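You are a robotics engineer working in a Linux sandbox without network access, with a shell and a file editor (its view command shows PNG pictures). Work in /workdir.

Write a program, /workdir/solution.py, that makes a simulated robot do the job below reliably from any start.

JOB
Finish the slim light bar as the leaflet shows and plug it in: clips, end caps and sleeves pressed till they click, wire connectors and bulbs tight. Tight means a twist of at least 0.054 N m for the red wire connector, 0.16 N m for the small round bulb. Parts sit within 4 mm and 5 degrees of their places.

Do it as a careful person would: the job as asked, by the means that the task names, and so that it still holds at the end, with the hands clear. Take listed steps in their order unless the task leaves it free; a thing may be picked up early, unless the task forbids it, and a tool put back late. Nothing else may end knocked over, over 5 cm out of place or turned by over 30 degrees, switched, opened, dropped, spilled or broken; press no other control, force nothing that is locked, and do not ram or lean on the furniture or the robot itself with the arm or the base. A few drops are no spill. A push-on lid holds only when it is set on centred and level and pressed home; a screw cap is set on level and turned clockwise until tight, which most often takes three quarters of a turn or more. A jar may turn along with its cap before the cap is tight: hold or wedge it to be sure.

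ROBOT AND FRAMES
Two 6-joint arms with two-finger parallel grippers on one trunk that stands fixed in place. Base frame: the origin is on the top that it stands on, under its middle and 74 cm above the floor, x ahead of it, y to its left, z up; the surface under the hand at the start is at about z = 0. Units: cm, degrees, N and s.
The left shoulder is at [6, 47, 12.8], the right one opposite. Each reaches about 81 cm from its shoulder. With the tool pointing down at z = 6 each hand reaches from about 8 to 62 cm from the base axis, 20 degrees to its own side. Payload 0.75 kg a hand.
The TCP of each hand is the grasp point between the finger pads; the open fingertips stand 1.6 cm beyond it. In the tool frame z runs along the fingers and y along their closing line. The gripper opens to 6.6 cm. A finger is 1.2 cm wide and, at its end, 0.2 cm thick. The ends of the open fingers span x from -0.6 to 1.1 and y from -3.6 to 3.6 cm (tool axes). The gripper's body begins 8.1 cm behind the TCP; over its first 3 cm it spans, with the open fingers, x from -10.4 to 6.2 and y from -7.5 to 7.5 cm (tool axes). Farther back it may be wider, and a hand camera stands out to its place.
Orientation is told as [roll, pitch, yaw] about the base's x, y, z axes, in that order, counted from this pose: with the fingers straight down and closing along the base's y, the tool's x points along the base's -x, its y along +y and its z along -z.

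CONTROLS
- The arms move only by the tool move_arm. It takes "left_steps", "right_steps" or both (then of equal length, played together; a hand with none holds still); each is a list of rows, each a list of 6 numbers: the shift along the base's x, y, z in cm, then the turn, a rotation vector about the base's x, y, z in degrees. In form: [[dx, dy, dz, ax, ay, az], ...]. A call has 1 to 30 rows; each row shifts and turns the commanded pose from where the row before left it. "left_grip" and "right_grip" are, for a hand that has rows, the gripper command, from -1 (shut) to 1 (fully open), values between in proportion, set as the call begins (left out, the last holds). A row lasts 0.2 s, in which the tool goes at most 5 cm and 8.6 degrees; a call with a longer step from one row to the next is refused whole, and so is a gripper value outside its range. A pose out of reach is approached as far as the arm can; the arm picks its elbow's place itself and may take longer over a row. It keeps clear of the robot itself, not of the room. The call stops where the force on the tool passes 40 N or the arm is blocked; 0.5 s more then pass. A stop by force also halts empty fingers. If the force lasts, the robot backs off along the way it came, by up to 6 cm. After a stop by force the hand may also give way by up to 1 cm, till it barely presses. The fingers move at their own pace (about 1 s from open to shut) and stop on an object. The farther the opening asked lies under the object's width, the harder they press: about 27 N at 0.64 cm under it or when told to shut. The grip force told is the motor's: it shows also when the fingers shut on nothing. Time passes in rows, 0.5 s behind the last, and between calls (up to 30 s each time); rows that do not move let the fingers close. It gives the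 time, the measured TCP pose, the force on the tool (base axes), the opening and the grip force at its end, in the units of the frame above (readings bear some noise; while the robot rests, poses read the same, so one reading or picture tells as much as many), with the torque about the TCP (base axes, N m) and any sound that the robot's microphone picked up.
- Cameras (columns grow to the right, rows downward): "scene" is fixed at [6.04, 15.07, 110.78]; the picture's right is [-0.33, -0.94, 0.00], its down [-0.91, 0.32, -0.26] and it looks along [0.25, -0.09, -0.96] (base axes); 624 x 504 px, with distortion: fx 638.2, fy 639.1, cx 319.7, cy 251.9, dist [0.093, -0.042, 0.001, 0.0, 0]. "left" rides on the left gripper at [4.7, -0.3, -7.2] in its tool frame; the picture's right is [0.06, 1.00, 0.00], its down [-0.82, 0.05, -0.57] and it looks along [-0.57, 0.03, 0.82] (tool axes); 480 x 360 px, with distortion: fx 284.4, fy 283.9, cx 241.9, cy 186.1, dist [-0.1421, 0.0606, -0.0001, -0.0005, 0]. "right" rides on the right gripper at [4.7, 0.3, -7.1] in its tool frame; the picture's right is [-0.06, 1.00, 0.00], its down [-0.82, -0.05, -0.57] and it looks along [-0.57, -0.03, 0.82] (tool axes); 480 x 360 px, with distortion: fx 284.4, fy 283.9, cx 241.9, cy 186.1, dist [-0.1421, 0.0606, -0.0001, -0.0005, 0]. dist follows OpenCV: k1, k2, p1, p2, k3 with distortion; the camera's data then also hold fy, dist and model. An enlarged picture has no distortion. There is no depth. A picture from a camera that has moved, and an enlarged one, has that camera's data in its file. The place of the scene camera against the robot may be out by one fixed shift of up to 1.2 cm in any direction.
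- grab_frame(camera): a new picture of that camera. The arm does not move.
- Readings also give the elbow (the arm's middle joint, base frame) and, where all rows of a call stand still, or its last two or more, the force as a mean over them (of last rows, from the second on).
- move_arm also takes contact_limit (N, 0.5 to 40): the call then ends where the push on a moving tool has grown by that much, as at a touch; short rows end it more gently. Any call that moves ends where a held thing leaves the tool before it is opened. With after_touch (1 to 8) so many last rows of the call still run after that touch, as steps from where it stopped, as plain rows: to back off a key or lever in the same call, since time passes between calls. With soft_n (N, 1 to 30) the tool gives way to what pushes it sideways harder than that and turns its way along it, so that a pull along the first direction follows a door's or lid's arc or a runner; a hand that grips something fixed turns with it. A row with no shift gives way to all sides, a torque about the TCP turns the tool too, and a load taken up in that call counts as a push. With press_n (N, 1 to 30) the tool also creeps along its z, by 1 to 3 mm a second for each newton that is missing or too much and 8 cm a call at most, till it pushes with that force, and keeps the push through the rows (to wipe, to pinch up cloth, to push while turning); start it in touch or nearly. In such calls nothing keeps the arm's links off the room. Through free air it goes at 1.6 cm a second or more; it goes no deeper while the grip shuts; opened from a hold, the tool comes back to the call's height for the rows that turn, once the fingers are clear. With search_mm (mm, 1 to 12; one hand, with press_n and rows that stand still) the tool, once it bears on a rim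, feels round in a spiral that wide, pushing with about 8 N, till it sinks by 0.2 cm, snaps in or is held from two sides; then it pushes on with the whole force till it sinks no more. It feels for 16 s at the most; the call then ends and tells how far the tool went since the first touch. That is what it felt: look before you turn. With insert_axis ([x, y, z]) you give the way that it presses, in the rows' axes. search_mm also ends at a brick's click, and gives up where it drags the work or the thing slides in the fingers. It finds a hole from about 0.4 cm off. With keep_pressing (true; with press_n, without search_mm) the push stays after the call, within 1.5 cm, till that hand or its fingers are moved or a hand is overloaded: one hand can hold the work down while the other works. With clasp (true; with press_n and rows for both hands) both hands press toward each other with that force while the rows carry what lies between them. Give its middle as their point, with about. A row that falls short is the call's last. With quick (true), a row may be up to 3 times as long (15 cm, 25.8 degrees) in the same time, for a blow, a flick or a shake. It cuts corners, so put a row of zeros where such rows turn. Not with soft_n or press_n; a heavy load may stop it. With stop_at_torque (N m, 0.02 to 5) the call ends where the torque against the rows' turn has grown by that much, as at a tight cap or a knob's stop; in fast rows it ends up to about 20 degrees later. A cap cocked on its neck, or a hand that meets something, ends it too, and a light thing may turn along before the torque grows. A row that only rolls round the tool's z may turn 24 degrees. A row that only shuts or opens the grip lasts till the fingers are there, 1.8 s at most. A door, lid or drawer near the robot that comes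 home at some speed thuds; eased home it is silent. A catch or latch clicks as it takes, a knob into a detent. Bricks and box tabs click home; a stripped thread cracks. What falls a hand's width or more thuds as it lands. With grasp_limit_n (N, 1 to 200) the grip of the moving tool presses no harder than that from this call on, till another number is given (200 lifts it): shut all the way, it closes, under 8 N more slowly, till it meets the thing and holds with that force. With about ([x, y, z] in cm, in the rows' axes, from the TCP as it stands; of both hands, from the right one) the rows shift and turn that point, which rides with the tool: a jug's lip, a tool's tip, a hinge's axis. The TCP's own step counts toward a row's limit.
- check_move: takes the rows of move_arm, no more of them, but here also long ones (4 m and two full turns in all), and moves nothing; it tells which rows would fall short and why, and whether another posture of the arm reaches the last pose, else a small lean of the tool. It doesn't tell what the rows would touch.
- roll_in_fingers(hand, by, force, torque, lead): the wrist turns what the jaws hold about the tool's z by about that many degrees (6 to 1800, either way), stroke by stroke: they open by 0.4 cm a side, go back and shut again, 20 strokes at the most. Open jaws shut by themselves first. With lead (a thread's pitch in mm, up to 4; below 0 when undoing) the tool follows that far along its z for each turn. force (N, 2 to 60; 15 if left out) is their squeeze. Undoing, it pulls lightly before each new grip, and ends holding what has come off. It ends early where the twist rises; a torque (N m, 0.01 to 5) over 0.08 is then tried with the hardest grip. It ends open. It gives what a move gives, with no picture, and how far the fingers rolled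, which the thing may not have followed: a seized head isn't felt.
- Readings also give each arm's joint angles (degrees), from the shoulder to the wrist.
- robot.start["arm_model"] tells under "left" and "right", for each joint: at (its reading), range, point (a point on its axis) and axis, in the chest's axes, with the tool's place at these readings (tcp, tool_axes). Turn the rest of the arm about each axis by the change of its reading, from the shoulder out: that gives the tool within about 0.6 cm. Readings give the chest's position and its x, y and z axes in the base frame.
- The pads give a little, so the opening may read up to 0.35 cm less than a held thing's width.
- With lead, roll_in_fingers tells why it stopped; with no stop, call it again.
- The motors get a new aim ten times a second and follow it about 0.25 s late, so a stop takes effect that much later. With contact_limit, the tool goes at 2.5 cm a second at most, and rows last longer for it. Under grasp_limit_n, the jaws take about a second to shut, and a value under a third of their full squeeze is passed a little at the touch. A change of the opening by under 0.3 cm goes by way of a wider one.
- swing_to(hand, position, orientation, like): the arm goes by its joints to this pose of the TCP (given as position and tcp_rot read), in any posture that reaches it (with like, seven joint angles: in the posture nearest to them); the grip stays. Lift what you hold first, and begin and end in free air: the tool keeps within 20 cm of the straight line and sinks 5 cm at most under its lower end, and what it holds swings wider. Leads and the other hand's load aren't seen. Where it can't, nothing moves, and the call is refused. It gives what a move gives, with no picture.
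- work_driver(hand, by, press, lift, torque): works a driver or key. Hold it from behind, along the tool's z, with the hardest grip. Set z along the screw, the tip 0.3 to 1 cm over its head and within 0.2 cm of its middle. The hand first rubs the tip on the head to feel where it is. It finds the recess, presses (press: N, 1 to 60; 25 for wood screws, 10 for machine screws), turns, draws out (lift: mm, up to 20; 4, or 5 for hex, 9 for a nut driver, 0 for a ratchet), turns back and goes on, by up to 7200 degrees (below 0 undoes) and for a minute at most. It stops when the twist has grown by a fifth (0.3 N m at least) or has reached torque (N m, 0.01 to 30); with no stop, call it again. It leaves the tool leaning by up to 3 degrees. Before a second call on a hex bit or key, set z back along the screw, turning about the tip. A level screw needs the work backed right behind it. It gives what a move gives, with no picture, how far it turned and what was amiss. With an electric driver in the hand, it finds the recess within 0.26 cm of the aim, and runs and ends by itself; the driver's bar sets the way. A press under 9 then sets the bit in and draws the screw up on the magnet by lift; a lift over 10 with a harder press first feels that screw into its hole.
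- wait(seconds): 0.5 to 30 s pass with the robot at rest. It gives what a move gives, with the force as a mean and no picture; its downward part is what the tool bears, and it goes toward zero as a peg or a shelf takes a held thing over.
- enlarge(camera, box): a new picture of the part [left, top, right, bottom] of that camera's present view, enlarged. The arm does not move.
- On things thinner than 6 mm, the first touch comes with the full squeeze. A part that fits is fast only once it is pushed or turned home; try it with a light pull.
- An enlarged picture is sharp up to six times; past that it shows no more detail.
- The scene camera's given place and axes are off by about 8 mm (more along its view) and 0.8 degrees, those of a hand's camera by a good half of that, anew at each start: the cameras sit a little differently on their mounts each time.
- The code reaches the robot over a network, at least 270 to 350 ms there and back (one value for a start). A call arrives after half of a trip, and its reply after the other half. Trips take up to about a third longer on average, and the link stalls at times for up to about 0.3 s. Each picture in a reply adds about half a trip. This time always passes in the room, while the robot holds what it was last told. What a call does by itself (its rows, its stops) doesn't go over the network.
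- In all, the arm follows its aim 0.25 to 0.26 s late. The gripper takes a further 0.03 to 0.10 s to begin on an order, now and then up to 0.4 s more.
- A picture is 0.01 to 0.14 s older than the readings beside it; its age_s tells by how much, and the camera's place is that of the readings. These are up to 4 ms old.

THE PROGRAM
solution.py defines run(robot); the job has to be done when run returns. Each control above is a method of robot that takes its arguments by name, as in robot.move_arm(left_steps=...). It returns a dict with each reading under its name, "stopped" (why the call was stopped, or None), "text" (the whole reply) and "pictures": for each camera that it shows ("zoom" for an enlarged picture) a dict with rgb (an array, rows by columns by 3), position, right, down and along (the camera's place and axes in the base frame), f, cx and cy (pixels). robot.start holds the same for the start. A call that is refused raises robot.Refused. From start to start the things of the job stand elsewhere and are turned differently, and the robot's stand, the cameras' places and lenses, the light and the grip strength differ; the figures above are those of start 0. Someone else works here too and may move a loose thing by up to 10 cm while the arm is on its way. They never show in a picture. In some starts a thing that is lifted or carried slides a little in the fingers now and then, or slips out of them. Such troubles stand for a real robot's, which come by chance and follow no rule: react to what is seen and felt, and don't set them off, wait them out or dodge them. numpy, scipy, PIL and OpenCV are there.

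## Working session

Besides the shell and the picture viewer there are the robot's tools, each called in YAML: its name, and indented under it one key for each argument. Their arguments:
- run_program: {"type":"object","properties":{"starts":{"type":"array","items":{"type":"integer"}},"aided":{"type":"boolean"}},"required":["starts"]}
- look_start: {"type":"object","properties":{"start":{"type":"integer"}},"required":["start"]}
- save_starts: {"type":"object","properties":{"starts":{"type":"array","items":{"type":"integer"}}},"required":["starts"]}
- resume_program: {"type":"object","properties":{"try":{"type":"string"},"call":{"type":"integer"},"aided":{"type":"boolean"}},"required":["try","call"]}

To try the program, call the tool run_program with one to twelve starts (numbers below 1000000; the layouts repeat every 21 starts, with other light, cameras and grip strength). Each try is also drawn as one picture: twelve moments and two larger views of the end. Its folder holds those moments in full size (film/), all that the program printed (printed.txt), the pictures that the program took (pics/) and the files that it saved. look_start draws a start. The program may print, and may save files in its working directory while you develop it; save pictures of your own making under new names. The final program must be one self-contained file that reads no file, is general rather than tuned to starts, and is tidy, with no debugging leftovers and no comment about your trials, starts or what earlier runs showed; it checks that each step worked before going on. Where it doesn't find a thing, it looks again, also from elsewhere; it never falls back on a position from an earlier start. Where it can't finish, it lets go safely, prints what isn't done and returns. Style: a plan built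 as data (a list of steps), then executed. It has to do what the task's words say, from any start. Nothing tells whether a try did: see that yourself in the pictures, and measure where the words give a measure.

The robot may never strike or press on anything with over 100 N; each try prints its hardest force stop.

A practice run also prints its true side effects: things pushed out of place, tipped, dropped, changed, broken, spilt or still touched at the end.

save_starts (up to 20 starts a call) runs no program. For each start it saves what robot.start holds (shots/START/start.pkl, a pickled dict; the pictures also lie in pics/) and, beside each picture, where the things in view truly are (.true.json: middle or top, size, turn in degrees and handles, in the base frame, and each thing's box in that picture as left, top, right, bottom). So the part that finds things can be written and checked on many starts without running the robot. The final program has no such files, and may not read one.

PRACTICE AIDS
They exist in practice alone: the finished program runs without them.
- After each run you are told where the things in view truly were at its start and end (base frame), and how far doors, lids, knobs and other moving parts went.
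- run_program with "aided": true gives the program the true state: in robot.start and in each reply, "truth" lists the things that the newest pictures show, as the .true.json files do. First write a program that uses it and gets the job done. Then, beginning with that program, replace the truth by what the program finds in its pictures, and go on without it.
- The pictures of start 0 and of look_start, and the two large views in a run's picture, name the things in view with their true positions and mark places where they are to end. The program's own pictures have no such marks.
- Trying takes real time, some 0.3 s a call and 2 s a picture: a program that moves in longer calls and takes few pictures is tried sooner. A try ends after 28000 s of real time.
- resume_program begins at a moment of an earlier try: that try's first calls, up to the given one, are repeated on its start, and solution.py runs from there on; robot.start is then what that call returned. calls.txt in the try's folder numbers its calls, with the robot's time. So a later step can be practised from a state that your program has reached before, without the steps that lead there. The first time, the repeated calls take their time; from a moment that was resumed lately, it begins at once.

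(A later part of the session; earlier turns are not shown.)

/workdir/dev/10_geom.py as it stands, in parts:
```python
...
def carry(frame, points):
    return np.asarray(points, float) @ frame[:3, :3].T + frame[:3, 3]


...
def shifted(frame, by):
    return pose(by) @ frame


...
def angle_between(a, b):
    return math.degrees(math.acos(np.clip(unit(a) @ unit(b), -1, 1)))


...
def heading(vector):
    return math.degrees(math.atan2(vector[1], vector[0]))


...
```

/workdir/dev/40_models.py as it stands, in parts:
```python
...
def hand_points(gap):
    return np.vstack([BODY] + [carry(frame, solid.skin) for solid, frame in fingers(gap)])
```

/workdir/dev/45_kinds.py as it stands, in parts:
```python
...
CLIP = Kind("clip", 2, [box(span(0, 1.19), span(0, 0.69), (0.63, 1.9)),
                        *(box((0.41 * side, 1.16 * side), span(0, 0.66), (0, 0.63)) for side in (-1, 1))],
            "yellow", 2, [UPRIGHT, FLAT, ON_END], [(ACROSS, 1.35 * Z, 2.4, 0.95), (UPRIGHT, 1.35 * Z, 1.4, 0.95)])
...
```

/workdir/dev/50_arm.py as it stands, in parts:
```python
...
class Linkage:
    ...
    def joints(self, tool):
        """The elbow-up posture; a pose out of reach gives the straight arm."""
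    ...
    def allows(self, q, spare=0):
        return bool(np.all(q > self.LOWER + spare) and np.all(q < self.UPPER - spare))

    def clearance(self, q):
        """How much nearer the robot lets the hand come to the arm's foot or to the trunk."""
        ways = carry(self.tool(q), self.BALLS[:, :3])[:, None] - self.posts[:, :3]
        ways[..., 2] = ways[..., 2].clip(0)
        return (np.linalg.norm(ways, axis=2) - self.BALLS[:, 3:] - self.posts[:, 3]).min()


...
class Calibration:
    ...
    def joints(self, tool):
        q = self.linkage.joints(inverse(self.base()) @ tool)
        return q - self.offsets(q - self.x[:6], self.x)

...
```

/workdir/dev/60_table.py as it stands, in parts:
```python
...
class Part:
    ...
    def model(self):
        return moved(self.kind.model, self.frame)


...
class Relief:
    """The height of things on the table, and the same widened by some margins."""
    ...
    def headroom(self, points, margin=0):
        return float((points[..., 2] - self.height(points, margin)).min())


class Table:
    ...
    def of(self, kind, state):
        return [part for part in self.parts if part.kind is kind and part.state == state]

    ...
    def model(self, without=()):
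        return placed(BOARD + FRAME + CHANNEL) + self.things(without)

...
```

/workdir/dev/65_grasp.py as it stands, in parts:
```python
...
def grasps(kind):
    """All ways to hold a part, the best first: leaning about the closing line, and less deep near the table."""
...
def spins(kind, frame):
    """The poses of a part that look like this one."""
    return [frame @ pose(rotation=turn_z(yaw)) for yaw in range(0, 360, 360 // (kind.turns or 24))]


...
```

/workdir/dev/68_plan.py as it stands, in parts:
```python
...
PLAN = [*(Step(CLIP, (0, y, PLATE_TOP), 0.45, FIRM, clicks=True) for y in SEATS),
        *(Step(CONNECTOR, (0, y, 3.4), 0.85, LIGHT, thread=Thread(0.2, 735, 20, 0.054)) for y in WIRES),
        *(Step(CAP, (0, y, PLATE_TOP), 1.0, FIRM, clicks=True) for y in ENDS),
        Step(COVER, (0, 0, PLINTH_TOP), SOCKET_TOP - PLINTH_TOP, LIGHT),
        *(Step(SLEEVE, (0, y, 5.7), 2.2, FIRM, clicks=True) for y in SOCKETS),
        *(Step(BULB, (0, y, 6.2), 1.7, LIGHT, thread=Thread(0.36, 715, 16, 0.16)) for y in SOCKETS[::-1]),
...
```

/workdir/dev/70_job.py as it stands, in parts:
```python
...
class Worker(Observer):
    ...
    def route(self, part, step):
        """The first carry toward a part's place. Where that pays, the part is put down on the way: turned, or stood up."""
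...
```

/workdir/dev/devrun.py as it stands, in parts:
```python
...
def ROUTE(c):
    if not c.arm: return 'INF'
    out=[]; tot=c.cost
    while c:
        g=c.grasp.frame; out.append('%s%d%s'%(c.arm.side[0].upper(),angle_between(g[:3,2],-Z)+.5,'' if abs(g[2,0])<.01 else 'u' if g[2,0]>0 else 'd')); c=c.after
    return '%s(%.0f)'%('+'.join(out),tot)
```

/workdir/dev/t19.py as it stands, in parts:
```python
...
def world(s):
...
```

```bash
cd /workdir/dev; cat 65_grasp.py 68_plan.py devrun.py t19.py
```

```text
# ---------------------------------------------------------------- choosing grasps and ways

def backed(tool, distance):
    return tool @ pose((0, 0, -distance))


def within_reach(arm, tool, bend=30):
    """The pose, drawn toward the shoulder as far as the arm needs to reach it with its elbow bent."""
    inward = unit((carry(arm.calibration.base(), arm.linkage.shoulder) - tool[:3, 3]) * (1, 1, 0))
    for _ in range(60):
        if arm.joints(tool)[2] > bend:
            break
        tool = shifted(tool, 0.5 * inward)
    return tool


@dataclass(eq=False)
class Grasp:
    frame: np.ndarray  # the tool's pose in the part's frame
    width: float
    cost: float = 0

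    @property
    def opening(self):
        return round(min(self.width + 1.2, Arm.OPEN), 1)


@lru_cache
def grasps(kind):
    """All ways to hold a part, the best first: leaning about the closing line, and less deep near the table."""
    found = []
    for rank, (way, touch, width, depth) in enumerate(kind.grips):
        for lean, back in product(range(-150, 151, 5), np.linspace(0, 1.35 - depth, 4)):
            frame = pose(touch, turn(way) @ turn_y(lean) @ DOWN) @ pose((-PAD_X, 0, -depth - back))
            found.append(Grasp(frame, width, 0.5 * rank + abs(lean) / 8 + 3 * back))
    return sorted(found, key=lambda grasp: grasp.cost)


def spins(kind, frame):
    """The poses of a part that look like this one."""
    return [frame @ pose(rotation=turn_z(yaw)) for yaw in range(0, 360, 360 // (kind.turns or 24))]


def effort(arm, relief, tool, gap, rise):
    """How awkward a pose is for the hand, which must also be able to rise from it; inf if it won't do."""
    tilt, roll = angle_between(tool[:3, 2], -Z), abs(math.degrees(math.asin(tool[2, 1])))
    if tilt > 65 or roll > 30:
        return math.inf
    cost = (tilt / 40) ** 2 + (roll / 10) ** 2
    for weight, height in ((0.3, rise), (1, 0)):
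        q = arm.joints(shifted(tool, height * Z))
        if not arm.linkage.allows(q, 3):
            return math.inf
        cost += weight * ((max(55 - q[2], 0) / 12) ** 2 + abs(q[5]) / 300 + max(q[2] - 150, 0) / 10)
    room = arm.linkage.clearance(q)
    if room < 0.3:
        return math.inf
    cost += 4 * max(2 - room, 0) + 8 * sum(length(step_to(tool, bad) / (3, 3, 3, 25, 25, 25)) < 1 for bad in arm.shunned)
    points = carry(tool, hand_points(gap))
    cost += 6 * (relief.headroom(carry(tool, SIGHT), 0.3) < 0)
    for margin, penalty in ((1.2, 0), (0.6, 0.5), (0.3, 2), (0, 8)):
        if relief.headroom(points, margin) > 0.1:
            return cost + penalty
    return math.inf


class Stop:
    """Poses that will all do for a part, with room for the hand to rise from them."""

    def __init__(self, relief, frames, rise=3):
        self.relief, self.frames, self.rise = relief, frames, rise
        self.known = {}

    def easiest(self, arm, grasp):
        """The pose that the hand holds most easily: (effort, pose)."""
        if (arm, grasp) not in self.known:
            efforts = [effort(arm, self.relief, frame @ grasp.frame, grasp.opening, self.rise) for frame in self.frames]
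            self.known[arm, grasp] = min(efforts), self.frames[np.argmin(efforts)]
        return self.known[arm, grasp]


@dataclass
class Carry:
    """One arm takes a part from one pose to another, and the carry after it takes it on from there."""
    cost: float  # of the whole way on
    arm: Arm = None
    grasp: Grasp = None
    start: np.ndarray = None
    end: np.ndarray = None
    after: "Carry" = None


def best_carry(arms, kind, start, onward, limit=60):
    """The cheapest way from a stop by one of the others, each given with the carry that leads on from it."""
    best = Carry(limit)
    for grasp, arm, (stop, after) in product(grasps(kind), arms, onward):
        cost = grasp.cost + (after.cost + 4 if after else 0)
        if cost < best.cost:
            taking, first = start.easiest(arm, grasp)
            if cost + taking < best.cost:
                giving, last = stop.easiest(arm, grasp)
                if cost + taking + giving < best.cost:
                    best = Carry(cost + taking + giving, arm, grasp, first, last, after)
    return best


def eased(start, end, linkage):
    """Joint readings from one posture to another, gathering and losing speed gently."""
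    distance = length(linkage.tool(end)[:3, 3] - linkage.tool(start)[:3, 3])
    count = int(max(np.abs(end - start).max() / 5.2, distance / 3)) + 2
    return [start + (end - start) * (0.5 - 0.5 * math.cos(math.pi * k / count)) for k in range(1, count + 1)]


def way_to(arm, relief, goal):
    """Joint readings that take the hand to the goal, rising as far as the things between need."""
    start, points, best = arm.tool, arm.points(), (-math.inf, None)
    low = min(start[2, 3], goal[2, 3])
    for height in [-math.inf, *np.arange(low + 2, low + 24, 2)]:
        a, b = (end if height <= end[2, 3] else within_reach(arm, shifted(end, (height - end[2, 3]) * Z))
                for end in (start, goal))
        middle = eased(arm.joints(a), arm.joints(b), arm.linkage)
        ends = [arm.line(a, 2.5) if a is not start else [], arm.line(goal, 2.5, b) if b is not goal else []]
        room = min([relief.headroom(carry(arm.calibration.tool(q), points), 2) - 1.5 for q in middle]
                   + [arm.linkage.clearance(q) - 0.2 for q in middle]
                   + [relief.headroom(carry(arm.calibration.tool(q), points), 0.3) + 0.5 for q in ends[0][1:] + ends[1]])
        best = max(best, (room, ends[0] + middle + ends[1]), key=lambda item: item[0])
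        if room > 0:
            break
    return best[1]


# ---------------------------------------------------------------- the plan

@dataclass(frozen=True)
class Thread:
    pitch: float
    run: float  # degrees that it takes, about, to screw it down
    squeeze: float  # the grip for turning; it slips before the thread can come to harm
    torque: float  # N m that count as tight


@dataclass(frozen=True)
class Step:
    kind: Kind
    place: tuple  # where the part's foot is once it has been pushed home
    entry: float  # how far over that place it first meets the bar
    pushes: tuple  # the forces that are tried in turn whenever it does not go on
    clicks: bool = False
    thread: Thread = None


FIRM, LIGHT = (0, 4, 9, 14, 18, 24), (0, 0, 3, 6)
PLAN = [*(Step(CLIP, (0, y, PLATE_TOP), 0.45, FIRM, clicks=True) for y in SEATS),
        *(Step(CONNECTOR, (0, y, 3.4), 0.85, LIGHT, thread=Thread(0.2, 735, 20, 0.054)) for y in WIRES),
        *(Step(CAP, (0, y, PLATE_TOP), 1.0, FIRM, clicks=True) for y in ENDS),
        Step(COVER, (0, 0, PLINTH_TOP), SOCKET_TOP - PLINTH_TOP, LIGHT),
        *(Step(SLEEVE, (0, y, 5.7), 2.2, FIRM, clicks=True) for y in SOCKETS),
        *(Step(BULB, (0, y, 6.2), 1.7, LIGHT, thread=Thread(0.36, 715, 16, 0.16)) for y in SOCKETS[::-1]),
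        Step(PLUG, tuple(OUTLET - 1.6 * Z), 1.6, FIRM, clicks=True)]


# ---- development harness
import pickle, time, os, copy, io, sys
np.set_printoptions(precision=2, suppress=True, linewidth=200)
DEV={}
def LOG(*a):
    r=DEV.get('robot')
    if not r: return print(*a)
    if 'f' not in DEV: DEV['f']=open('log.txt','w')
    print('%d %.0fs'%(r.n,r.t),*a,file=DEV['f'],flush=True)
def TRUTH(w,part,frame):
    r=DEV.get('robot')
    if not r or not r.truth: return ''
    if 'origin' not in DEV:
        p=[t for t in r.start['truth'] if 'plug' in t['name']]
        if not p: return ''
        DEV['origin']=np.array(p[0]['centre'][:2]+[0])+(12.2,31.4,0)
    tt=[t for t in r.truth if part.kind.name in t['name'] and 'centre' in t]
    if not tt: return 'no truth'
    c=carry(frame,(0,0,part.kind.points[:,2].max()/2))+DEV['origin']
    t=min(tt,key=lambda t:length(c-t['centre']))
    return 'true-est %s yaw %.1f/%.1f tilt %.1f/%.1f'%(t['centre']-c,t.get('yaw',0),heading(frame[:,0]),t.get('tilt',0),angle_between(frame[:3,2],Z))
class Logged:
    def __init__(s, robot):
        s._r=robot; s.start=robot.start; s.Refused=robot.Refused; s.n=0; s.t=0; s.truth=robot.start.get('truth'); DEV['robot']=s
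    def __getattr__(s, name):
        f=getattr(s._r,name)
        def call(**kw):
            r=f(**kw); s.n+=1; s.t=r.get('t',s.t)
            if 'truth' in r: s.truth=r['truth']
            if 'calls' not in DEV: DEV['calls']=open('calls.pkl','wb'); pickle.dump(('start',{},{k:v for k,v in s.start.items() if k not in('pictures','text')}),DEV['calls'])
            pickle.dump((name,kw,{k:v for k,v in r.items() if k not in('pictures','text')}),DEV['calls']); DEV['calls'].flush()
            odd={k:v for k,v in r.items() if not k.startswith(('left','right','chest')) and k not in('t','text','pictures','truth','taken') and v is not None}
            odd={k:v for k,v in odd.items() if not k.startswith(('stops so','stopped in'))}
            if odd: LOG('      >>',name,odd)
            return r
        return call
SHARED={k.name:k for k in KINDS}
class P(pickle.Pickler):
    def persistent_id(s,o):
        if isinstance(o,Kind): return o.name
        if isinstance(o,Logged): return 'robot'
        if isinstance(o,type) and o.__name__ in globals() and globals()[o.__name__] is o: return 'class '+o.__name__
class U(pickle.Unpickler):
    def persistent_load(s,i): return DEV.get('robot') if i=='robot' else globals()[i[6:]] if i.startswith('class ') else SHARED[i]
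def checkpoint(w,name):
    r=DEV['robot']
    with open('cp_%s.pkl'%name,'wb') as f: P(f).dump((w,r.n,DEV.get('origin')))
    LOG('checkpoint',name,'call',r.n)
def restore(path):
    w,n,o=U(open(path,'rb')).load(); r=DEV.get('robot')
    if o is not None: DEV['origin']=o
    if r:
        r.n=n
        for a in w.arms:
            if a.side+'_position' in r.start: a.take(r.start)
    return w
def PARTS(w):
    return ''.join('\n      %s %s %.2f %s'%(p.kind.name,p.middle,p.trust,TRUTH(w,p,p.frame)) for p in w.table.parts)
def SHOW(tag,pic,model,T,others=()):
    r=DEV.get('robot')
    if not r: return
    k=2 if tag=='bar' else 3; im=(255*(pic.rgb/255)**0.75).astype(np.uint8); im=cv2.resize(im,None,fx=k,fy=k,interpolation=cv2.INTER_CUBIC)
    o=Outline(pic,model,T,others,spacing=3); px=pic.project(carry(T,o.points))
    for u,v in px: cv2.circle(im,(int(((u+.5)*k-.5)*16),int(((v+.5)*k-.5)*16)),14,(0,255,0),-1,cv2.LINE_AA,4)
    if len(px):
        c=(px.min(0)+px.max(0))/2*k; h=max((px.max(0)-px.min(0)).max()*k/2+50,150); a=np.maximum(c-(h*1.33,h),0).astype(int); b=(c+(h*1.33,h)).astype(int); im=im[a[1]:b[1],a[0]:b[0]]
    os.makedirs('ov',exist_ok=True); cv2.imwrite('ov/%03d_%s.jpg'%(r.n,tag),im[...,::-1],[1,92])
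def say(r):
    return ' | '.join(l for l in r['text'].split('\n') if not l.startswith(('left_','right_','chest','t:','left joints','right joints')))
def near(name,y):
    return min([x for x in DEV['robot'].truth if name in x['name'] and 'centre' in x] or [dict(centre=[0,0,0],yaw=0)],key=lambda x:length(np.subtract(x['centre'][:2],(DEV['origin'][0],DEV['origin'][1]+y))))
def ROUTE(c):
    if not c.arm: return 'INF'
    out=[]; tot=c.cost
    while c:
        g=c.grasp.frame; out.append('%s%d%s'%(c.arm.side[0].upper(),angle_between(g[:3,2],-Z)+.5,'' if abs(g[2,0])<.01 else 'u' if g[2,0]>0 else 'd')); c=c.after
    return '%s(%.0f)'%('+'.join(out),tot)
exec(open('dv.py').read())
class R: pass
def world(s):
    st=pickle.load(open(f'../shots/{s}/start.pkl','rb')); r=R(); r.start=st; w=Worker(r); T={}
    things=[]
    for f in sorted(glob.glob(f'../shots/{s}/pics/*.true.json')):
        for t in json.load(open(f))['things']:
            if 'centre' in t and not any(t['centre']==u['centre'] for u in things): things.append(t)
    o=[np.array(t['centre'][:2]+[0])+d for n,d in(('board',(-0.5,2,0)),('plug',(12.2,31.4,0))) for t in things if n in t['name']]
    o=o[0] if o else np.array([35.8,8.5,0])
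    for a in w.arms: a.calibration=Calibration(a.linkage,a.told_mount,pose(-o))
    w.table=Table(pose(-o),[a.linkage.shoulder for a in w.arms]); w.table.fixtures=placed(LEAFLET_ROOM,pose((19,0,0)))
    for t in things:
        for k in KINDS:
            if t['name'].endswith(k.name):
                c=np.array(t['centre'])-o; rest=0 if t['tilt']<45 or k is PLUG else 1
                yaw=t['yaw']+{'cover':90,'clip':90,'end cap':90,'plug':0}.get(k.name,0)
                if k is PLUG: yaw=-90
                w.table.parts.append(Part(k,k.resting(c[0],c[1],float(w.table.floors.height(c)),yaw,rest),1))
    return w,o
if __name__=='__main__':
  for s in map(int,sys.argv[1:]):
    w,o=world(s); out=[]; t0=time.time()
    for step in PLAN:
        routes={p:w.route(p,step) for p in w.table.of(step.kind,'loose')}
        if not routes: out.append(step.kind.name[:3]+':none'); continue
        p=min(routes,key=lambda p:routes[p].cost); out.append(step.kind.name[:3]+':'+ROUTE(routes[p]))
        p.state='fitted'; p.frame=pose(step.place)
    print(s,o[:2],' '.join(out),'%.0fs'%(time.time()-t0),flush=True)
```

```bash
cd /workdir/dev; cat 70_job.py
```

```text
# ---------------------------------------------------------------- looking and getting about

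BAR = placed(BOARD + FRAME + CHANNEL)
VIEWS = [(44, 32, 34, 60), (40, 32, 30, 30), (40, 24, 34, 0), (36, 20, 34, -135), (36, 20, 30, -165), (32, 24, 34, -180)]
PARK = (20, 45, 24, 0)


def view_pose(arm, x, y, z, yaw):
    """A pose with the fingers down, in the robot's base; mirrored for the right arm."""
    return pose((x, arm.sign * y, z), turn_z(arm.sign * yaw) @ DOWN)


class Observer:
    """Keeps track of the bar, the hands and the parts."""

    def __init__(self, robot):
        self.arms = [Arm(robot, side) for side in ("left", "right")]
        self.table = None

    def swing(self, arm, view):
        arm.follow(eased(arm.q, arm.linkage.joints(view_pose(arm, *view)), arm.linkage))

    def survey(self):
        """Looks over the table with both hands, finds the bar and learns where each hand truly is."""
        sets = {}
        self.swing(self.arms[0], PARK)
        for arm in self.arms[::-1]:
            sets[arm] = []
            for view in VIEWS:
                self.swing(arm, view)
                sets[arm].append(arm.look())
            if arm is self.arms[1]:
                self.swing(arm, PARK)
        pictures = [picture for own in sets.values() for picture in own]
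        base = inverse(rough_bar(pictures))
        for arm, own in sets.items():
            self.calibrate(arm, own, base)
        self.table = Table(self.arms[0].calibration.base(), [arm.linkage.shoulder for arm in self.arms])
        self.table.find_leaflet(pictures)
        self.table.find_clutter(pictures)
        for kind in KINDS:
            self.table.find(kind, pictures)
        LOG("survey", PARTS(self))

    def calibrate(self, arm, pictures, base):
        known = arm.calibration = Calibration(arm.linkage, arm.told_mount, base)
        known.learn(None, fit_model([(picture, known.mount()) for picture in pictures], finger_outline(arm.gap),
                                    np.eye(4), known.doubt(None)))
        for picture in pictures:
            picture.screens = moved(fingers(arm.gap), inverse(known.mount()))
        for picture in sorted(pictures, key=lambda p: -Outline(p, BAR, inverse(known.camera(p.q))).weights.sum()):
            fit = fit_model([(picture, known.camera(picture.q))], BAR, np.eye(4), known.doubt(picture.q))
            LOG("   bar %.2f/%.0f/%.1f" % (fit.quality, fit.support, fit.strain))
            if fit.quality > 0.5 and fit.support > 40 and (fit.strain < 2.5 or len(known.records) < 3):
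                known.learn(picture.q, fit)
        if len(known.records) < 3:
            raise Trouble("the bar was not found")
        for picture in pictures:
            picture.camera = known.camera(picture.q)
        arm.tints = surface_tints(pictures)
        for picture in pictures:
            picture.tints = arm.tints

    def observe(self, arm):
        """A picture. What it shows of the bar goes into the calibration and sets the camera's pose."""
        picture = arm.look()
        known, things, sights = arm.calibration, self.table.things(), [(picture, picture.camera)]
        fit = fit_model(sights, BAR, np.eye(4), known.doubt(arm.q, (0.08, 0.2)), things, count=0)
        if fit.quality < 0.6:
            wide = fit_model(sights, BAR, np.eye(4), known.doubt(arm.q, (0.3, 0.5)), things, count=2)
            LOG("   bar narrow %.2f wide %.2f" % (fit.quality, wide.quality))
            fit = wide if wide.quality > fit.quality + 0.1 else fit
        LOG("   bar %.2f/%.0f/%.1f" % (fit.quality, fit.support, fit.strain),
            step_to(inverse(fit.frame) @ arm.tool, arm.tool))
        SHOW("bar", picture, BAR, inverse(picture.camera) @ fit.frame, things)
        if fit.quality > 0.45 and fit.support > 40:
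            known.anchor(arm.q, fit)
            picture.camera = known.camera(arm.q)
        return picture

    def park(self, arm):
        parked = arm.calibration.base() @ view_pose(arm, *PARK)
        if length(arm.tool[:3, 3] - parked[:3, 3]) > 8:
            arm.follow(way_to(arm, Relief(self.table.model()), parked))

    def travel(self, arm, goal, gap=None):
        for other in self.arms:
            other.calibration.local = np.eye(4)
            if other is not arm:
                self.park(other)
        arm.follow(way_to(arm, Relief(self.table.model()), goal), gap=gap)

    def sight(self, arm, part):
        """Finds a loose part anew in a close picture."""
        picture = self.observe(arm)
        seen = self.table.judge(part.kind, [picture], self.table.model([part])[1:], part.frame)
        LOG("   sight %.2f" % seen.trust, step_to(seen.frame, part.frame), TRUTH(self, part, seen.frame))
        SHOW("sight", picture, part.kind.model, inverse(picture.camera) @ seen.frame)
        if seen.trust < 0.3:
            part.state = "lost"
            raise Trouble(f"the {part.kind.name} is not where it was")
        part.frame, part.trust = seen.frame, seen.trust

    def feel(self, arm):
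        """Measures how the held part lies in the fingers, where it may have slid or turned."""
        picture, kind, mount = self.observe(arm), arm.part.kind, arm.calibration.mount()
        picture.screens = moved(fingers(arm.gap), inverse(mount))
        around = moved(self.table.model(), inverse(arm.tool))

        def fitted(guess, spread, count):
            return fit_model([(picture, mount)], kind.model, guess, adjoint(inverse(guess)) @ np.diag(spread),
                             around, count=count)
        slight = (0.12, 0.04, 0.12, 1, 2, 1)
        fit = fitted(arm.hold, slight, 0)
        if fit.quality < arm.clearness - 0.07:
            wide = fitted(arm.hold, (0.5, 0.05, 0.5, 2, 10, 2), 3)
            LOG("   feel narrow %.2f wide %.2f" % (fit.quality, wide.quality), step_to(wide.frame, arm.hold))
            if wide.quality > fit.quality + 0.1:
                fit = fitted(wide.frame, slight, 0)
        LOG("   feel %.2f/%.0f/%.1f" % (fit.quality, fit.support, fit.strain), step_to(fit.frame, arm.hold),
            TRUTH(self, arm.part, arm.tool @ fit.frame))
        SHOW("feel", picture, kind.model, inverse(mount) @ fit.frame, moved(around, inverse(fit.frame)))
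        if fit.extent > 15:  # else it is hidden, and taken to lie as before
            if fit.quality < 0.3:
                raise Trouble(f"the {kind.name} is not seen in the fingers")
            arm.hold, arm.clearness = fit.frame, fit.quality

    def look_around(self, place):
        """Pictures of a place from a few sides."""
        relief, pictures = Relief(self.table.model()), []
        views = [(arm, pose(place, turn_z(yaw) @ turn_y(lean) @ DOWN) @ pose((3.6, 0, -18)))
                 for arm in self.arms for yaw in range(0, 360, 30) for lean in (-30, -15, 0, 15, 30)]
        costs = [effort(arm, relief, shifted(tool, -3 * Z), Arm.OPEN, 4) for arm, tool in views]
        arm = views[np.argmin(costs)][0]
        for index in np.argsort(costs):
            eye = (views[index][1] @ arm.calibration.mount())[:3, 3]
            if (views[index][0] is arm and costs[index] < 20 and len(pictures) < 3
                    and all(length(eye - picture.camera[:3, 3]) > 8 for picture in pictures)):
                self.travel(arm, views[index][1], Arm.OPEN)
                pictures.append(self.observe(arm))
        return pictures

    def look_over(self):
        """New pictures of the whole table."""
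        pictures = []
        for arm, view in product(self.arms, VIEWS):
            self.travel(arm, arm.calibration.base() @ view_pose(arm, *view), Arm.OPEN)
            pictures.append(self.observe(arm))
        return pictures

    def seek(self, kind):
        """Looks for the missing parts of a kind: around where they last were, then everywhere."""
        table = self.table
        lost = table.of(kind, "lost")
        table.parts = [part for part in table.parts if part not in lost]
        for part in lost:
            pictures = self.look_around(part.middle * (1, 1, 0))
            seen = table.judge(kind, pictures, table.model()[1:], part.frame)
            LOG("seek there", seen.middle, seen.trust)
            if seen.trust > 0.55:
                table.parts.append(seen)
            else:
                table.find(kind, pictures)
                LOG("seek near", [(p.middle, round(p.trust, 2)) for p in table.last])
        if table.missing(kind) and (lost or not table.of(kind, "loose")):
            table.find(kind, self.look_over())
            LOG("seek all", [(p.middle, round(p.trust, 2)) for p in table.last])


# ---------------------------------------------------------------- handling the parts

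class Worker(Observer):
    def stations(self, relief):
        """Clear, level spots between the arms, the best first."""
        table = self.table
        spots = carry(table.base, list(product(np.arange(11, 32, 1.5), np.arange(-12, 13, 1.5), [0])))
        spots[:, 2] = table.floors.height(spots)
        level = np.all([table.floors.height(spots + 2.2 * turn_z(a)[:, 0]) == spots[:, 2] for a in range(0, 360, 45)], 0)
        room = sum(relief.height(spots, margin) <= spots[:, 2] + 1 for margin in (3, 4, 5, 6.5, 8))
        cost = np.linalg.norm(spots - carry(table.base, (21, 0, 0)), axis=1) / 5 - room
        return [spots[i] for i in np.argsort(cost) if level[i] and room[i]]

    def route(self, part, step):
        """The first carry toward a part's place. Where that pays, the part is put down on the way: turned, or stood up."""
        kind, relief = part.kind, Relief(self.table.model([part]))
        start = Stop(relief, spins(kind, part.frame))
        onward = [(Stop(relief, spins(kind, pose(step.place)), step.entry + 1), None)]
        best = best_carry(self.arms, kind, start, onward)
        spots = self.stations(relief)[:1] if kind not in (COVER, PLUG) else []
        upright = [kind.resting(*spot, yaw) for spot in spots for yaw in range(0, 180, 30 if kind.turns else 180)]
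        if kind is PLUG:  # its cord keeps it beside the outlet
            spots = [(-11, y, BOARD_TOP) for y in (-26, -21)]
        rest = np.argmax([abs(turn(rest)[2] @ part.frame[2, :3]) for rest in kind.rests])
        as_it_lies = [kind.resting(*spot, yaw, rest) for spot in spots for yaw in range(0, 360, 30)]
        near = [frame for frame in as_it_lies if angle_between(frame[:3, 2], part.frame[:3, 2]) < 65]
        for frames, enough in ((upright, 8), (near, 25), (as_it_lies, 55)):
            if best.cost > enough:
                stops = [Stop(relief, spins(kind, frame)) for frame in frames]
                carries = [best_carry(self.arms, kind, stop, onward, best.cost) for stop in stops]
                onward += [(stop, after) for stop, after in zip(stops, carries) if after.arm]
                best = best_carry(self.arms, kind, start, onward)
        return best

    def pick(self, part, plan):
        arm, grasp = plan.arm, plan.grasp
        part.frame = plan.start
        arm.shunned.append(part.frame @ grasp.frame)  # till this has worked
        self.travel(arm, within_reach(arm, backed(part.frame @ grasp.frame, 8)), Arm.OPEN)
        self.sight(arm, part)
        top = carry(part.frame, part.kind.points)[:, 2].max()
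        tool = part.frame @ grasp.frame
        above = (top + 0.9 - carry(tool, FINGER[:4])[:, 2].min()) / -tool[2, 2]
        arm.follow(arm.line(backed(tool, above)))
        self.sight(arm, part)
        tool = part.frame @ grasp.frame
        part.state = "lost"  # till the fingers have it
        arm.follow(arm.line(backed(tool, above - 0.5), 0.2), gap=grasp.opening)
        arm.follow(arm.line(tool, 0.5))
        arm.grip(0, grasp_limit_n=200)
        LOG("   gripped", arm.gap, arm.reply[arm.side + "_grasp_force"], step_to(arm.tool, tool))
        if not -0.45 < arm.gap - grasp.width < 0.25:
            raise Trouble(f"the fingers missed the {part.kind.name}")
        hold = inverse(arm.tool) @ part.frame
        arm.part, arm.hold, arm.clearness = part, shifted(hold, -carry(hold, part.kind.middle)[1] * Y), 1
        part.state, arm.taken = "held", arm.tool
        arm.follow(arm.line(shifted(arm.tool, 3 * Z)))
        self.feel(arm)
        arm.shunned.pop()

    def poise(self, arm, goals, height):
        """Brings the held part to stand so high over the easiest of these poses, and gives that pose."""
        cost, goal = Stop(Relief(self.table.model()), goals, height + 0.5).easiest(arm, Grasp(inverse(arm.hold), arm.gap))
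        LOG("poise", round(cost, 1), six_of(goal))
        if cost == math.inf:
            raise Trouble(f"the {arm.part.kind.name} lies badly in the fingers")
        self.travel(arm, shifted(goal, (height + 2) * Z) @ inverse(arm.hold))
        for extra in (0.8, 0):
            self.feel(arm)
            arm.follow(arm.line(shifted(goal, (height + extra) * Z) @ inverse(arm.hold), 0.5))
        self.feel(arm)
        return goal

    def release(self, arm, state):
        part = arm.part
        part.frame, part.state, arm.part = arm.held, state, None
        self.let_go(arm)

    def let_go(self, arm):
        arm.grip(min(arm.gap + 1.2, Arm.OPEN))
        arm.follow(arm.line(backed(arm.tool, 4)))

    def put_down(self, arm, goals):
        part, goal = arm.part, self.poise(arm, goals, 0.5)
        arm.push(shifted(goal, -0.1 * Z) @ inverse(arm.hold), 1)
        LOG("   put down", step_to(arm.held, goal), TRUTH(self, part, arm.held))
        self.release(arm, "loose")
        part.frame[2, 3] = goal[2, 3]

    def fetch(self, step):
        """Picks up the part that is most easily brought to the step's place, and gives the arm that holds it."""
        kind = step.kind
        self.seek(kind)
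        for _ in range(4):
            routes = {part: self.route(part, step) for part in self.table.of(kind, "loose")}
            if not routes:
                raise Trouble(f"no {kind.name} was found")
            part = min(routes, key=lambda part: (length((part.middle - step.place)[:2]) > kind.radius + 1, routes[part].cost))
            first = routes[part]
            LOG("route", kind.name, part.middle, ROUTE(first))
            if not first.arm:
                break
            self.pick(part, first)
            if not first.after:
                return first.arm
            self.put_down(first.arm, spins(kind, first.end))
        raise Trouble(f"no way was found to bring the {kind.name} to its place")

    def press_home(self, arm, step, goal):
        """Sinks the part bit by bit and pushes harder only when it stalls. Tells whether it got home."""
        level, arm.sounds = 0, []
        for _ in range(20):
            before = arm.held[2, 3] - goal[2, 3]
            stride = np.clip(before, 0.15, 0.9 if before > 2.5 else 0.55)
            arm.push(shifted(goal, (before - stride) * Z) @ inverse(arm.hold), step.pushes[level])
            LOG("push", step.pushes[level], step_to(arm.held, goal), arm.force, arm.clicked)
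            if step.clicks and arm.clicked:
                return True
            if False in arm.sounds and not step.clicks:
                raise Trouble(f"the {step.kind.name} has pushed a latch open")
            self.feel(arm)
            miss = step_to(arm.held, goal)
            LOG("felt", miss)
            if length(miss[:2]) > 0.7 or length(miss[3:5]) > 8:
                return False
            if miss[2] < 0.05 * step.pushes[level] and not step.clicks:
                return True
            if before - miss[2] < 0.15 or miss[2] < 0.15:
                level += 1
                on_rim = miss[2] > max(step.entry - 0.25, 0.35)
                if level == len(step.pushes) or on_rim and step.pushes[level] > 9:
                    return False
        return False

    def confirm(self, arm, goal):
        """Pushes on past the click and opens the fingers; again and harder if the latch lets go at that."""
        for force in (9, 14, 18):
            arm.grip(0)
            arm.push(shifted(goal, -0.15 * Z) @ inverse(arm.hold), force)
            LOG("confirm", force, step_to(arm.held, goal), arm.gap, arm.sounds, TRUTH(self, arm.part, arm.held))
            arm.grip(min(arm.gap + 1.2, Arm.OPEN))
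            if arm.clicked:
                return
        raise Trouble(f"the {arm.part.kind.name} does not stay latched")

    def press_on(self, part):
        """Presses a fitted part with the shut fingertips. Tells whether it clicked."""
        tips = Grasp(pose(part.kind.points[:, 2].max() * Z, DOWN) @ pose((-PAD_X, 0, -FINGER[0, 2])), 0)
        stop = Stop(Relief(self.table.model([part])), [turned(part.frame, yaw * Z) for yaw in range(0, 360, 30)])
        arm = min(self.arms, key=lambda arm: stop.easiest(arm, tips)[0])
        tool = stop.easiest(arm, tips)[1] @ tips.frame
        self.travel(arm, backed(tool, 3), 0)
        for height in (1.2, 0.4):
            self.observe(arm)
            arm.follow(arm.line(backed(tool, height), 0.5))
        arm.sounds = []
        arm.push(backed(tool, -0.1), 9)
        LOG("press on", step_to(arm.tool, tool), arm.sounds)
        self.let_go(arm)
        return arm.clicked

    def insert(self, arm, step):
        for _ in range(3):
            goal = self.poise(arm, spins(step.kind, pose(step.place)), step.entry + 0.3)
            LOG("poised", step_to(arm.held, goal), arm.q)
            if self.press_home(arm, step, goal):
                part = arm.part
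                if step.clicks:
                    self.confirm(arm, goal)
                self.release(arm, "fitted")
                part.frame = goal
                return part
            arm.follow(arm.line(shifted(goal, (step.entry + 1.5) * Z) @ inverse(arm.hold), 0.5))
            self.feel(arm)
        raise Trouble(f"the {step.kind.name} did not go home")

    def gauge(self, arm, part, step):
        """How far a threaded part has sunk below its place. If it is not seen there, it is lost."""
        picture, start = self.observe(arm), pose(step.place)
        fit = fit_model([(picture, picture.camera)], part.kind.model, shifted(start, -step.thread.pitch * Z),
                        np.diag([0.03, 0.03, 0.4, 0.5, 0.5, 0.01]), self.table.model([part]), count=1)
        LOG("   gauge %.2f/%.0f/%.1f" % (fit.quality, fit.support, fit.strain), step_to(fit.frame, start), TRUTH(self, part, fit.frame))
        SHOW("gauge", picture, part.kind.model, inverse(picture.camera) @ fit.frame)
        if fit.quality < 0.3:
            part.state = "lost"
            raise Trouble(f"the {part.kind.name} is not at its place")
        return start[2, 3] - fit.frame[2, 3]

    def tighten(self, part, step, fresh):
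        """Screws a part down: a fresh one in long strokes, then in nudges till it bears the twist asked for."""
        thread, (_, touch, width, depth) = step.thread, step.kind.grips[0]
        opening = min(width + 1, Arm.OPEN)

        def grasp_pose(arm, angle):
            tool = pose(step.place + touch + (depth - thread.pitch * np.clip(angle / 360, 0, 2)) * Z, DOWN)
            return turned(tool, Z * (arm.joints(tool)[5] + Arm.STROKE))
        arm = min(self.arms, key=lambda arm: max(65 - arm.joints(grasp_pose(arm, 0))[2], 0)
                  + length(arm.tool[:3, 3] - step.place) / 20)
        self.travel(arm, backed(grasp_pose(arm, 0), 4.5), opening)
        sunk = self.gauge(arm, part, step)
        angle, run = (0, thread.run) if fresh else (360 * sunk / thread.pitch, 0)
        arm.follow(arm.line(backed(grasp_pose(arm, angle), 2.8), 0.5))
        self.observe(arm)
        twists = [0, 0]
        for stroke in range(7):
            if stroke:
                arm.grip(opening)
                arm.roll(grasp_pose(arm, angle), -Arm.STROKE, quick=True)
            arm.follow(arm.line(grasp_pose(arm, angle), 0.5))
            arm.grip(0, grasp_limit_n=thread.squeeze)
            LOG("grip", arm.gap, arm.reply[arm.side + "_grasp_force"], step_to(arm.tool, grasp_pose(arm, angle))[:3], TRUTH(self, part, part.frame))
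            firm = arm.gap
            if abs(firm - width) > 0.4:
                break
            while arm.q[5] < Arm.STROKE - 12 and arm.gap > firm - 0.17:
                by = min(max(run - angle, 12), Arm.STROKE - arm.q[5])
                angle += by
                arm.roll(grasp_pose(arm, angle), arm.q[5] + by, 7 if angle < 360 else 3)
                twists.append(arm.twist() - Arm.FRICTION if angle > run - 1 else 0)
                LOG("   twist", round(angle), round(arm.twist(), 3), arm.gap, step_to(arm.tool, grasp_pose(arm, angle))[:3], TRUTH(self, part, part.frame))
                if np.mean(twists[-3:]) > thread.torque and angle > run + 20:
                    self.let_go(arm)
                    if self.gauge(arm, part, step) < thread.pitch:
                        raise Trouble(f"the {step.kind.name} jammed before it was down")
                    part.frame = pose(np.subtract(step.place, 2 * thread.pitch * Z))
                    return
        raise Trouble(f"the {step.kind.name} did not get tight")

    def put_back(self, arm):
        """Lays the held part down where it was taken, also if it cannot be made out in the fingers."""
        try:
            self.put_down(arm, [arm.part.frame])
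        except Trouble:
            if arm.gap > 0.5:
                self.travel(arm, shifted(arm.taken, 3 * Z))
                arm.follow(arm.line(shifted(arm.taken, 0.4 * Z), 0.5))
                self.release(arm, "lost")

    def recover(self):
        """Frees the hands after a mishap."""
        for arm in self.arms:
            with suppress(Trouble):
                if arm.part:
                    arm.grip(0)
                    if arm.gap > 0.5:
                        self.put_back(arm)
            with suppress(Trouble):
                if arm.part:
                    self.release(arm, "lost")
                elif arm.tool[2, 3] < 16:
                    self.let_go(arm)

    def perform(self, step):
        part = None
        for arm in self.arms:
            arm.shunned, arm.sounds = [], []
        for tries_left in range(5, -1, -1):
            try:
                if step.kind is COVER and any(False in arm.sounds for arm in self.arms):
                    for cap in self.table.of(CAP, "fitted"):
                        self.press_on(cap)
                    for arm in self.arms:
                        arm.sounds = []
                fresh = not part or part.state != "fitted"
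                if fresh:
                    part = self.insert(self.fetch(step), step)
                if step.thread:
                    self.tighten(part, step, fresh)
                return
            except Trouble as trouble:
                LOG("TROUBLE", trouble)
                self.recover()
                if not tries_left:
                    raise
```

```bash
cd /workdir/dev; nproc; free -g | head -2; cat dv.py; cat > t33.py <<'E'
exec(open('t19.py').read().split("if __name__")[0])
w,o=world(7)
print(o)
for p in w.table.parts: print(p.kind.name, p.middle, heading(p.frame[:,0]), angle_between(p.frame[:3,2],Z))
for p in w.table.of(CLIP,'loose'):
    print(p.middle, ROUTE(w.route(p,PLAN[1])))
E
python3 t33.py; ls ../shots/7/pics
```

```text
2
               total        used        free      shared  buff/cache   available
Mem:               3           0           3           0           0           3
import os,glob,pickle,time,json,sys
os.environ['OMP_NUM_THREADS']='1';os.environ['OPENBLAS_NUM_THREADS']='1'
for _f in sorted(glob.glob('/workdir/dev/[0-9][0-9]_*.py')): exec(compile(open(_f).read(),_f,'exec'))
exec(compile(open("/workdir/dev/devrun.py").read(),"devrun.py","exec"))
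from PIL import Image
np.set_printoptions(precision=2, suppress=True, linewidth=200)
def rpy(a): return Rotation.from_euler('xyz',a,degrees=True).as_matrix()@DOWN
def overlay(pic,items,scale=2,gamma=0.8):
    im=(255*(pic.rgb/255)**gamma).astype(np.uint8); im=cv2.resize(im,None,fx=scale,fy=scale,interpolation=cv2.INTER_CUBIC)
    for model,T,col in items:
        o=Outline(pic,model,T,spacing=3)
        for u,v in pic.project(carry(T,o.points)): cv2.circle(im,(int(((u+.5)*scale-.5)*16),int(((v+.5)*scale-.5)*16)),14,col,-1,cv2.LINE_AA,4)
    return im
def sheet(ims,cols,out='/workdir/pics/a.png',labels=None):
    h=max(i.shape[0] for i in ims);w=max(i.shape[1] for i in ims); rows=(len(ims)+cols-1)//cols
    W=np.zeros((h*rows,w*cols,3),np.uint8)
    for k,i in enumerate(ims):
        i=np.ascontiguousarray(i.astype(np.uint8))
        if labels: cv2.putText(i,str(labels[k]),(4,16),0,0.5,(255,255,0),1,cv2.LINE_AA)
        W[k//cols*h:k//cols*h+i.shape[0],k%cols*w:k%cols*w+i.shape[1]]=i
    Image.fromarray(W).save(out)
[35.8  8.5  0. ]
cover [-13.6   -3.6    2.72] 170.0 0.0
clip [-16.3   35.4    1.05] 115.0 0.0
connector [-20.4   24.9    1.07] 5.0 0.0
end cap [14.6  33.1   2.77] -105.0 0.0
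clip [-5.5  27.5   1.97] 0.0 0.0
connector [ 6.2  22.7   1.99] 176.0 0.0
end cap [-16.4  -32.4    1.85] -82.0 0.0
sleeve [12.8  -6.5   2.02] -123.00000000000001 0.0
bulb [ 1.1  31.3   5.49] 159.0 0.0
sleeve [ 12.   -14.8    2.02] 139.0 0.0
bulb [-14.3   43.     4.57] -89.0 0.0
sleeve [ 10.6  -32.7    2.02] -80.0 0.0
bulb [20.3  24.7   4.57] -97.0 0.0
sleeve [ -0.9  -39.2    2.02] 103.0 0.0
bulb [10.    2.2   5.49] -90.0 0.0
plug [-12.2  -31.4    1.67] -90.0 90.0
[-16.3   35.4    1.05] INF
[-5.5  27.5   1.97] L0+R0(6)
000_left.json
000_left.png
000_left.true.json
000_right.json
000_right.png
000_right.true.json
000_scene.json
000_scene.png
000_scene.true.json
```

View /workdir/shots/7/pics/000_scene.png

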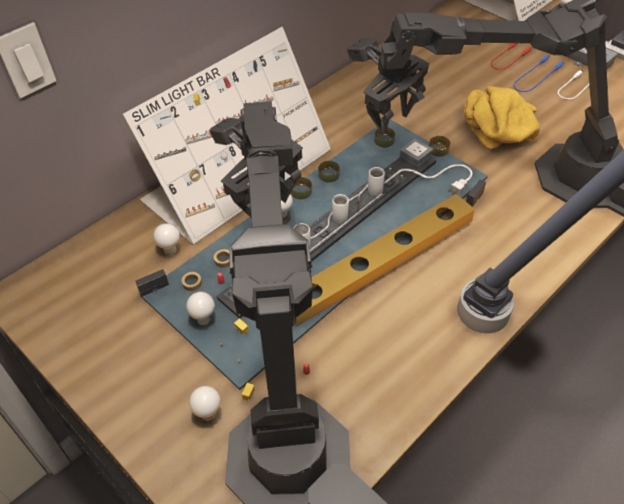

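```bash
cd /workdir/dev; cat > t33.py <<'E'
exec(open('t19.py').read().split("if __name__")[0])
from collections import Counter
w,o=world(7)
p=w.table.of(CLIP,'loose')[0]; arm=w.arms[0]
relief=Relief(w.table.model([p])); rows=[]
for g in grasps(CLIP):
    for f in spins(CLIP,p.frame):
        tool=f@g.frame
        tilt=angle_between(tool[:3,2],-Z)
        if tilt>65: continue
        q=arm.joints(tool); q3=arm.joints(shifted(tool,3*Z))
        rows.append((round(g.width,1),round(tilt),round(heading(tool[:3,2])),round(heading(tool[:3,0])),arm.linkage.allows(q,3),arm.linkage.allows(q3,3),round(arm.linkage.clearance(q),1),round(relief.headroom(carry(tool,hand_points(g.opening))),1),q.round()))
seen=set()
for r in rows:
    if r[:4] not in seen and r[4]: seen.add(r[:4]); print(r)
E
python3 t33.py
```

```text
(2.4, 0, 0, 25, True, True, np.float64(-2.3), -9.6, array([-14., -28., 160.,   0.,  49., 141.]))
(2.4, 0, 0, -155, True, True, np.float64(-1.8), -6.8, array([-12., -27., 159.,   0.,  48., -37.]))
(1.4, 0, 0, -65, True, True, np.float64(-2.9), -9.6, array([ -12.,  -28.,  159.,    0.,   49., -127.]))
(1.4, 0, 0, 115, True, True, np.float64(-2.5), -9.6, array([-14., -27., 159.,   0.,  48.,  51.]))
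(2.4, 5, -155, 25, True, True, np.float64(-1.7), -9.3, array([ -9., -24., 157.,  -4.,  51., 148.]))
(2.4, 5, 25, -155, True, True, np.float64(-2.3), -9.8, array([-17., -31., 161.,   5.,  46., -45.]))
(2.4, 5, 25, 25, True, True, np.float64(-2.8), -9.9, array([-19., -32., 162.,   5.,  47., 133.]))
(2.4, 5, -155, -155, True, True, np.float64(-1.5), -6.3, array([ -8., -23., 156.,  -4.,  51., -31.]))
(1.4, 5, 115, -65, True, True, np.float64(-2.4), -9.4, array([ -18.,  -25.,  158.,    5.,   51., -136.]))
(1.4, 5, -65, 115, True, True, np.float64(-2.9), -9.8, array([ -8., -30., 161.,  -6.,  47.,  61.]))
(1.4, 5, -65, -65, True, True, np.float64(-3.3), -9.9, array([  -5.,  -31.,  161.,   -6.,   47., -116.]))
(1.4, 5, 115, 115, True, True, np.float64(-2.2), -5.5, array([-19., -24., 157.,   5.,  51.,  43.]))
(2.4, 10, -155, 25, True, True, np.float64(-1.4), -4.7, array([ -6., -20., 155.,  -6.,  54., 153.]))
(2.4, 10, 25, -155, True, True, np.float64(-2.9), -10.1, array([-23., -34., 163.,  11.,  45., -56.]))
(2.4, 10, 25, 25, True, True, np.float64(-3.4), -10.2, array([-26., -35., 164.,  11.,  45., 122.]))
(2.4, 10, -155, -155, True, True, np.float64(-1.2), -2.3, array([ -5., -19., 154.,  -6.,  54., -26.]))
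(1.4, 10, 115, -65, True, True, np.float64(-2.2), -5.3, array([ -22.,  -22.,  156.,    8.,   54., -143.]))
(1.4, 10, -65, 115, True, True, np.float64(-3.4), -10.1, array([ -0., -32., 162., -13.,  46.,  73.]))
(1.4, 10, -65, -65, True, True, np.float64(-3.8), -10.2, array([   2.,  -32.,  163.,  -13.,   46., -104.]))
(1.4, 10, 115, 115, True, True, np.float64(-2.0), -5.3, array([-24., -20., 155.,   8.,  53.,  36.]))
(2.4, 15, -155, 25, True, True, np.float64(-1.2), -4.0, array([ -3., -16., 152.,  -8.,  57., 157.]))
(2.4, 15, 25, -155, True, True, np.float64(-3.5), -10.4, array([-31., -37., 165.,  18.,  44., -68.]))
(2.4, 15, 25, 25, True, True, np.float64(-4.0), -10.7, array([-34., -37., 166.,  18.,  45., 109.]))
(2.4, 15, -155, -155, True, True, np.float64(-1.0), -2.6, array([ -2., -15., 152.,  -8.,  57., -22.]))
(1.4, 15, 115, -65, True, True, np.float64(-2.0), -5.1, array([ -26.,  -18.,  154.,   11.,   56., -149.]))
(1.4, 15, -65, 115, True, True, np.float64(-3.9), -10.4, array([  8., -33., 164., -20.,  46.,  86.]))
(1.4, 15, -65, -65, True, True, np.float64(-4.3), -10.7, array([ 11., -33., 164., -20.,  47., -91.]))
(1.4, 15, 115, 115, True, True, np.float64(-1.9), -5.1, array([-28., -16., 153.,  11.,  56.,  30.]))
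(2.4, 20, -155, 25, True, True, np.float64(-1.0), -3.4, array([ -1., -12., 150., -10.,  61., 161.]))
(2.4, 20, -155, -155, True, True, np.float64(-0.8), -3.3, array([  0., -11., 149., -10.,  60., -19.]))
(1.4, 20, 115, -65, True, True, np.float64(-1.8), -4.8, array([ -30.,  -14.,  152.,   13.,   59., -153.]))
(1.4, 20, -65, 115, True, True, np.float64(-4.4), -10.7, array([ 16., -33., 165., -27.,  48., 100.]))
(1.4, 20, -65, -65, True, True, np.float64(-4.8), -11.0, array([ 19., -32., 165., -27.,  48., -77.]))
(1.4, 20, 115, 115, True, True, np.float64(-1.7), 0.4, array([-31., -12., 151.,  13.,  59.,  26.]))
(2.4, 25, -155, 25, True, True, np.float64(-0.8), -3.0, array([  1.,  -8., 148., -11.,  64., 163.]))
(2.4, 25, -155, -155, True, True, np.float64(-0.7), -3.7, array([  2.,  -6., 147., -11.,  63., -16.]))
(1.4, 25, 115, -65, True, True, np.float64(-1.7), -2.3, array([ -32.,  -10.,  149.,   15.,   62., -157.]))
(1.4, 25, -65, 115, True, True, np.float64(-4.9), -11.1, array([ 25., -31., 166., -33.,  50., 113.]))
(1.4, 25, -65, -65, True, True, np.float64(-5.3), -11.5, array([ 28., -30., 166., -33.,  51., -64.]))
(1.4, 25, 115, 115, True, True, np.float64(-1.5), 0.3, array([-33.,  -8., 149.,  15.,  62.,  22.]))
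(2.4, 20, 25, -155, True, True, np.float64(-4.0), -10.4, array([-40., -39., 167.,  25.,  47., -82.]))
(2.4, 30, -155, -155, True, True, np.float64(-0.5), -4.0, array([  4.,  -2., 144., -12.,  67., -14.]))
(1.4, 30, 115, -65, True, True, np.float64(-1.5), -1.5, array([ -35.,   -5.,  147.,   16.,   66., -160.]))
(1.4, 30, -65, 115, True, True, np.float64(-5.3), -11.5, array([ 34., -28., 167., -38.,  53., 125.]))
(1.4, 30, -65, -65, True, True, np.float64(-5.7), -11.9, array([ 36., -27., 167., -38.,  53., -52.]))
(1.4, 30, 115, 115, True, True, np.float64(-1.4), 0.3, array([-35.,  -4., 147.,  16.,  65.,  19.]))
(2.4, 35, -155, -155, True, True, np.float64(-0.3), -4.4, array([  5.,   2., 142., -12.,  70., -13.]))
(1.4, 35, 115, -65, True, True, np.float64(-1.4), 0.2, array([ -37.,   -1.,  145.,   17.,   69., -163.]))
(1.4, 35, -65, 115, True, True, np.float64(-5.8), -11.9, array([ 42., -24., 167., -41.,  56., 136.]))
(1.4, 35, -65, -65, True, True, np.float64(-6.2), -12.5, array([ 44., -22., 167., -41.,  56., -41.]))
(1.4, 35, 115, 115, True, True, np.float64(-1.2), 0.2, array([-37.,   0., 144.,  17.,  68.,  17.]))
(2.4, 40, -155, -155, True, True, np.float64(-0.1), -5.0, array([  6.,   6., 140., -13.,  73., -11.]))
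(1.4, 40, 115, -65, True, True, np.float64(-1.2), 0.2, array([ -38.,    3.,  143.,   18.,   72., -165.]))
(1.4, 40, -65, 115, True, True, np.float64(-6.3), -12.4, array([ 48., -18., 167., -44.,  59., 146.]))
(1.4, 40, -65, -65, True, True, np.float64(-6.6), -12.9, array([ 50., -17., 167., -43.,  58., -32.]))
(1.4, 40, 115, 115, True, True, np.float64(-1.1), -0.5, array([-39.,   4., 142.,  17.,  71.,  15.]))
(2.4, 45, -155, -155, True, True, np.float64(0.0), -5.4, array([  7.,  10., 137., -13.,  76., -10.]))
(1.4, 45, -65, 115, True, True, np.float64(-6.7), -12.8, array([ 54., -12., 167., -45.,  61., 154.]))
(1.4, 45, -65, -65, True, True, np.float64(-7.1), -13.4, array([ 56., -10., 166., -45.,  60., -24.]))
(1.4, 45, 115, 115, True, True, np.float64(-1.0), -2.4, array([-40.,   8., 140.,  18.,  74.,  13.]))
(2.4, 50, -155, -155, True, True, np.float64(0.1), -5.8, array([  8.,  14., 135., -13.,  80.,  -9.]))
(1.4, 50, -65, 115, True, True, np.float64(-7.1), -13.4, array([ 59.,  -6., 166., -46.,  63., 161.]))
(1.4, 50, -65, -65, True, True, np.float64(-7.4), -14.4, array([ 60.,  -4., 166., -45.,  62., -17.]))
(1.4, 50, 115, 115, True, True, np.float64(-0.9), -3.8, array([-41.,  13., 138.,  18.,  77.,  12.]))
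(2.4, 55, -155, -155, True, True, np.float64(0.3), -6.3, array([  8.,  18., 133., -14.,  83.,  -8.]))
(1.4, 55, -65, -65, True, True, np.float64(-7.8), -16.0, array([ 64.,   3., 165., -46.,  63., -11.]))
(1.4, 55, 115, 115, True, True, np.float64(-0.7), -4.8, array([-42.,  17., 136.,  19.,  80.,  10.]))
(2.4, 60, -155, -155, True, True, np.float64(0.4), -6.9, array([  9.,  22., 131., -14.,  86.,  -7.]))
(1.4, 60, -65, -65, True, True, np.float64(-8.1), -17.5, array([ 67.,  10., 163., -46.,  65.,  -6.]))
(1.4, 60, 115, 115, True, True, np.float64(-0.6), -6.2, array([-43.,  21., 134.,  19.,  84.,   9.]))
(2.4, 65, -155, -155, True, True, np.float64(0.5), -7.4, array([  9.,  26., 129., -14.,  89.,  -7.]))
(1.4, 65, -65, -65, True, True, np.float64(-8.3), -19.1, array([ 69.,  16., 162., -45.,  66.,  -2.]))
(1.4, 65, 115, 115, True, True, np.float64(-0.6), -7.4, array([-43.,  25., 132.,  19.,  87.,   8.]))
```

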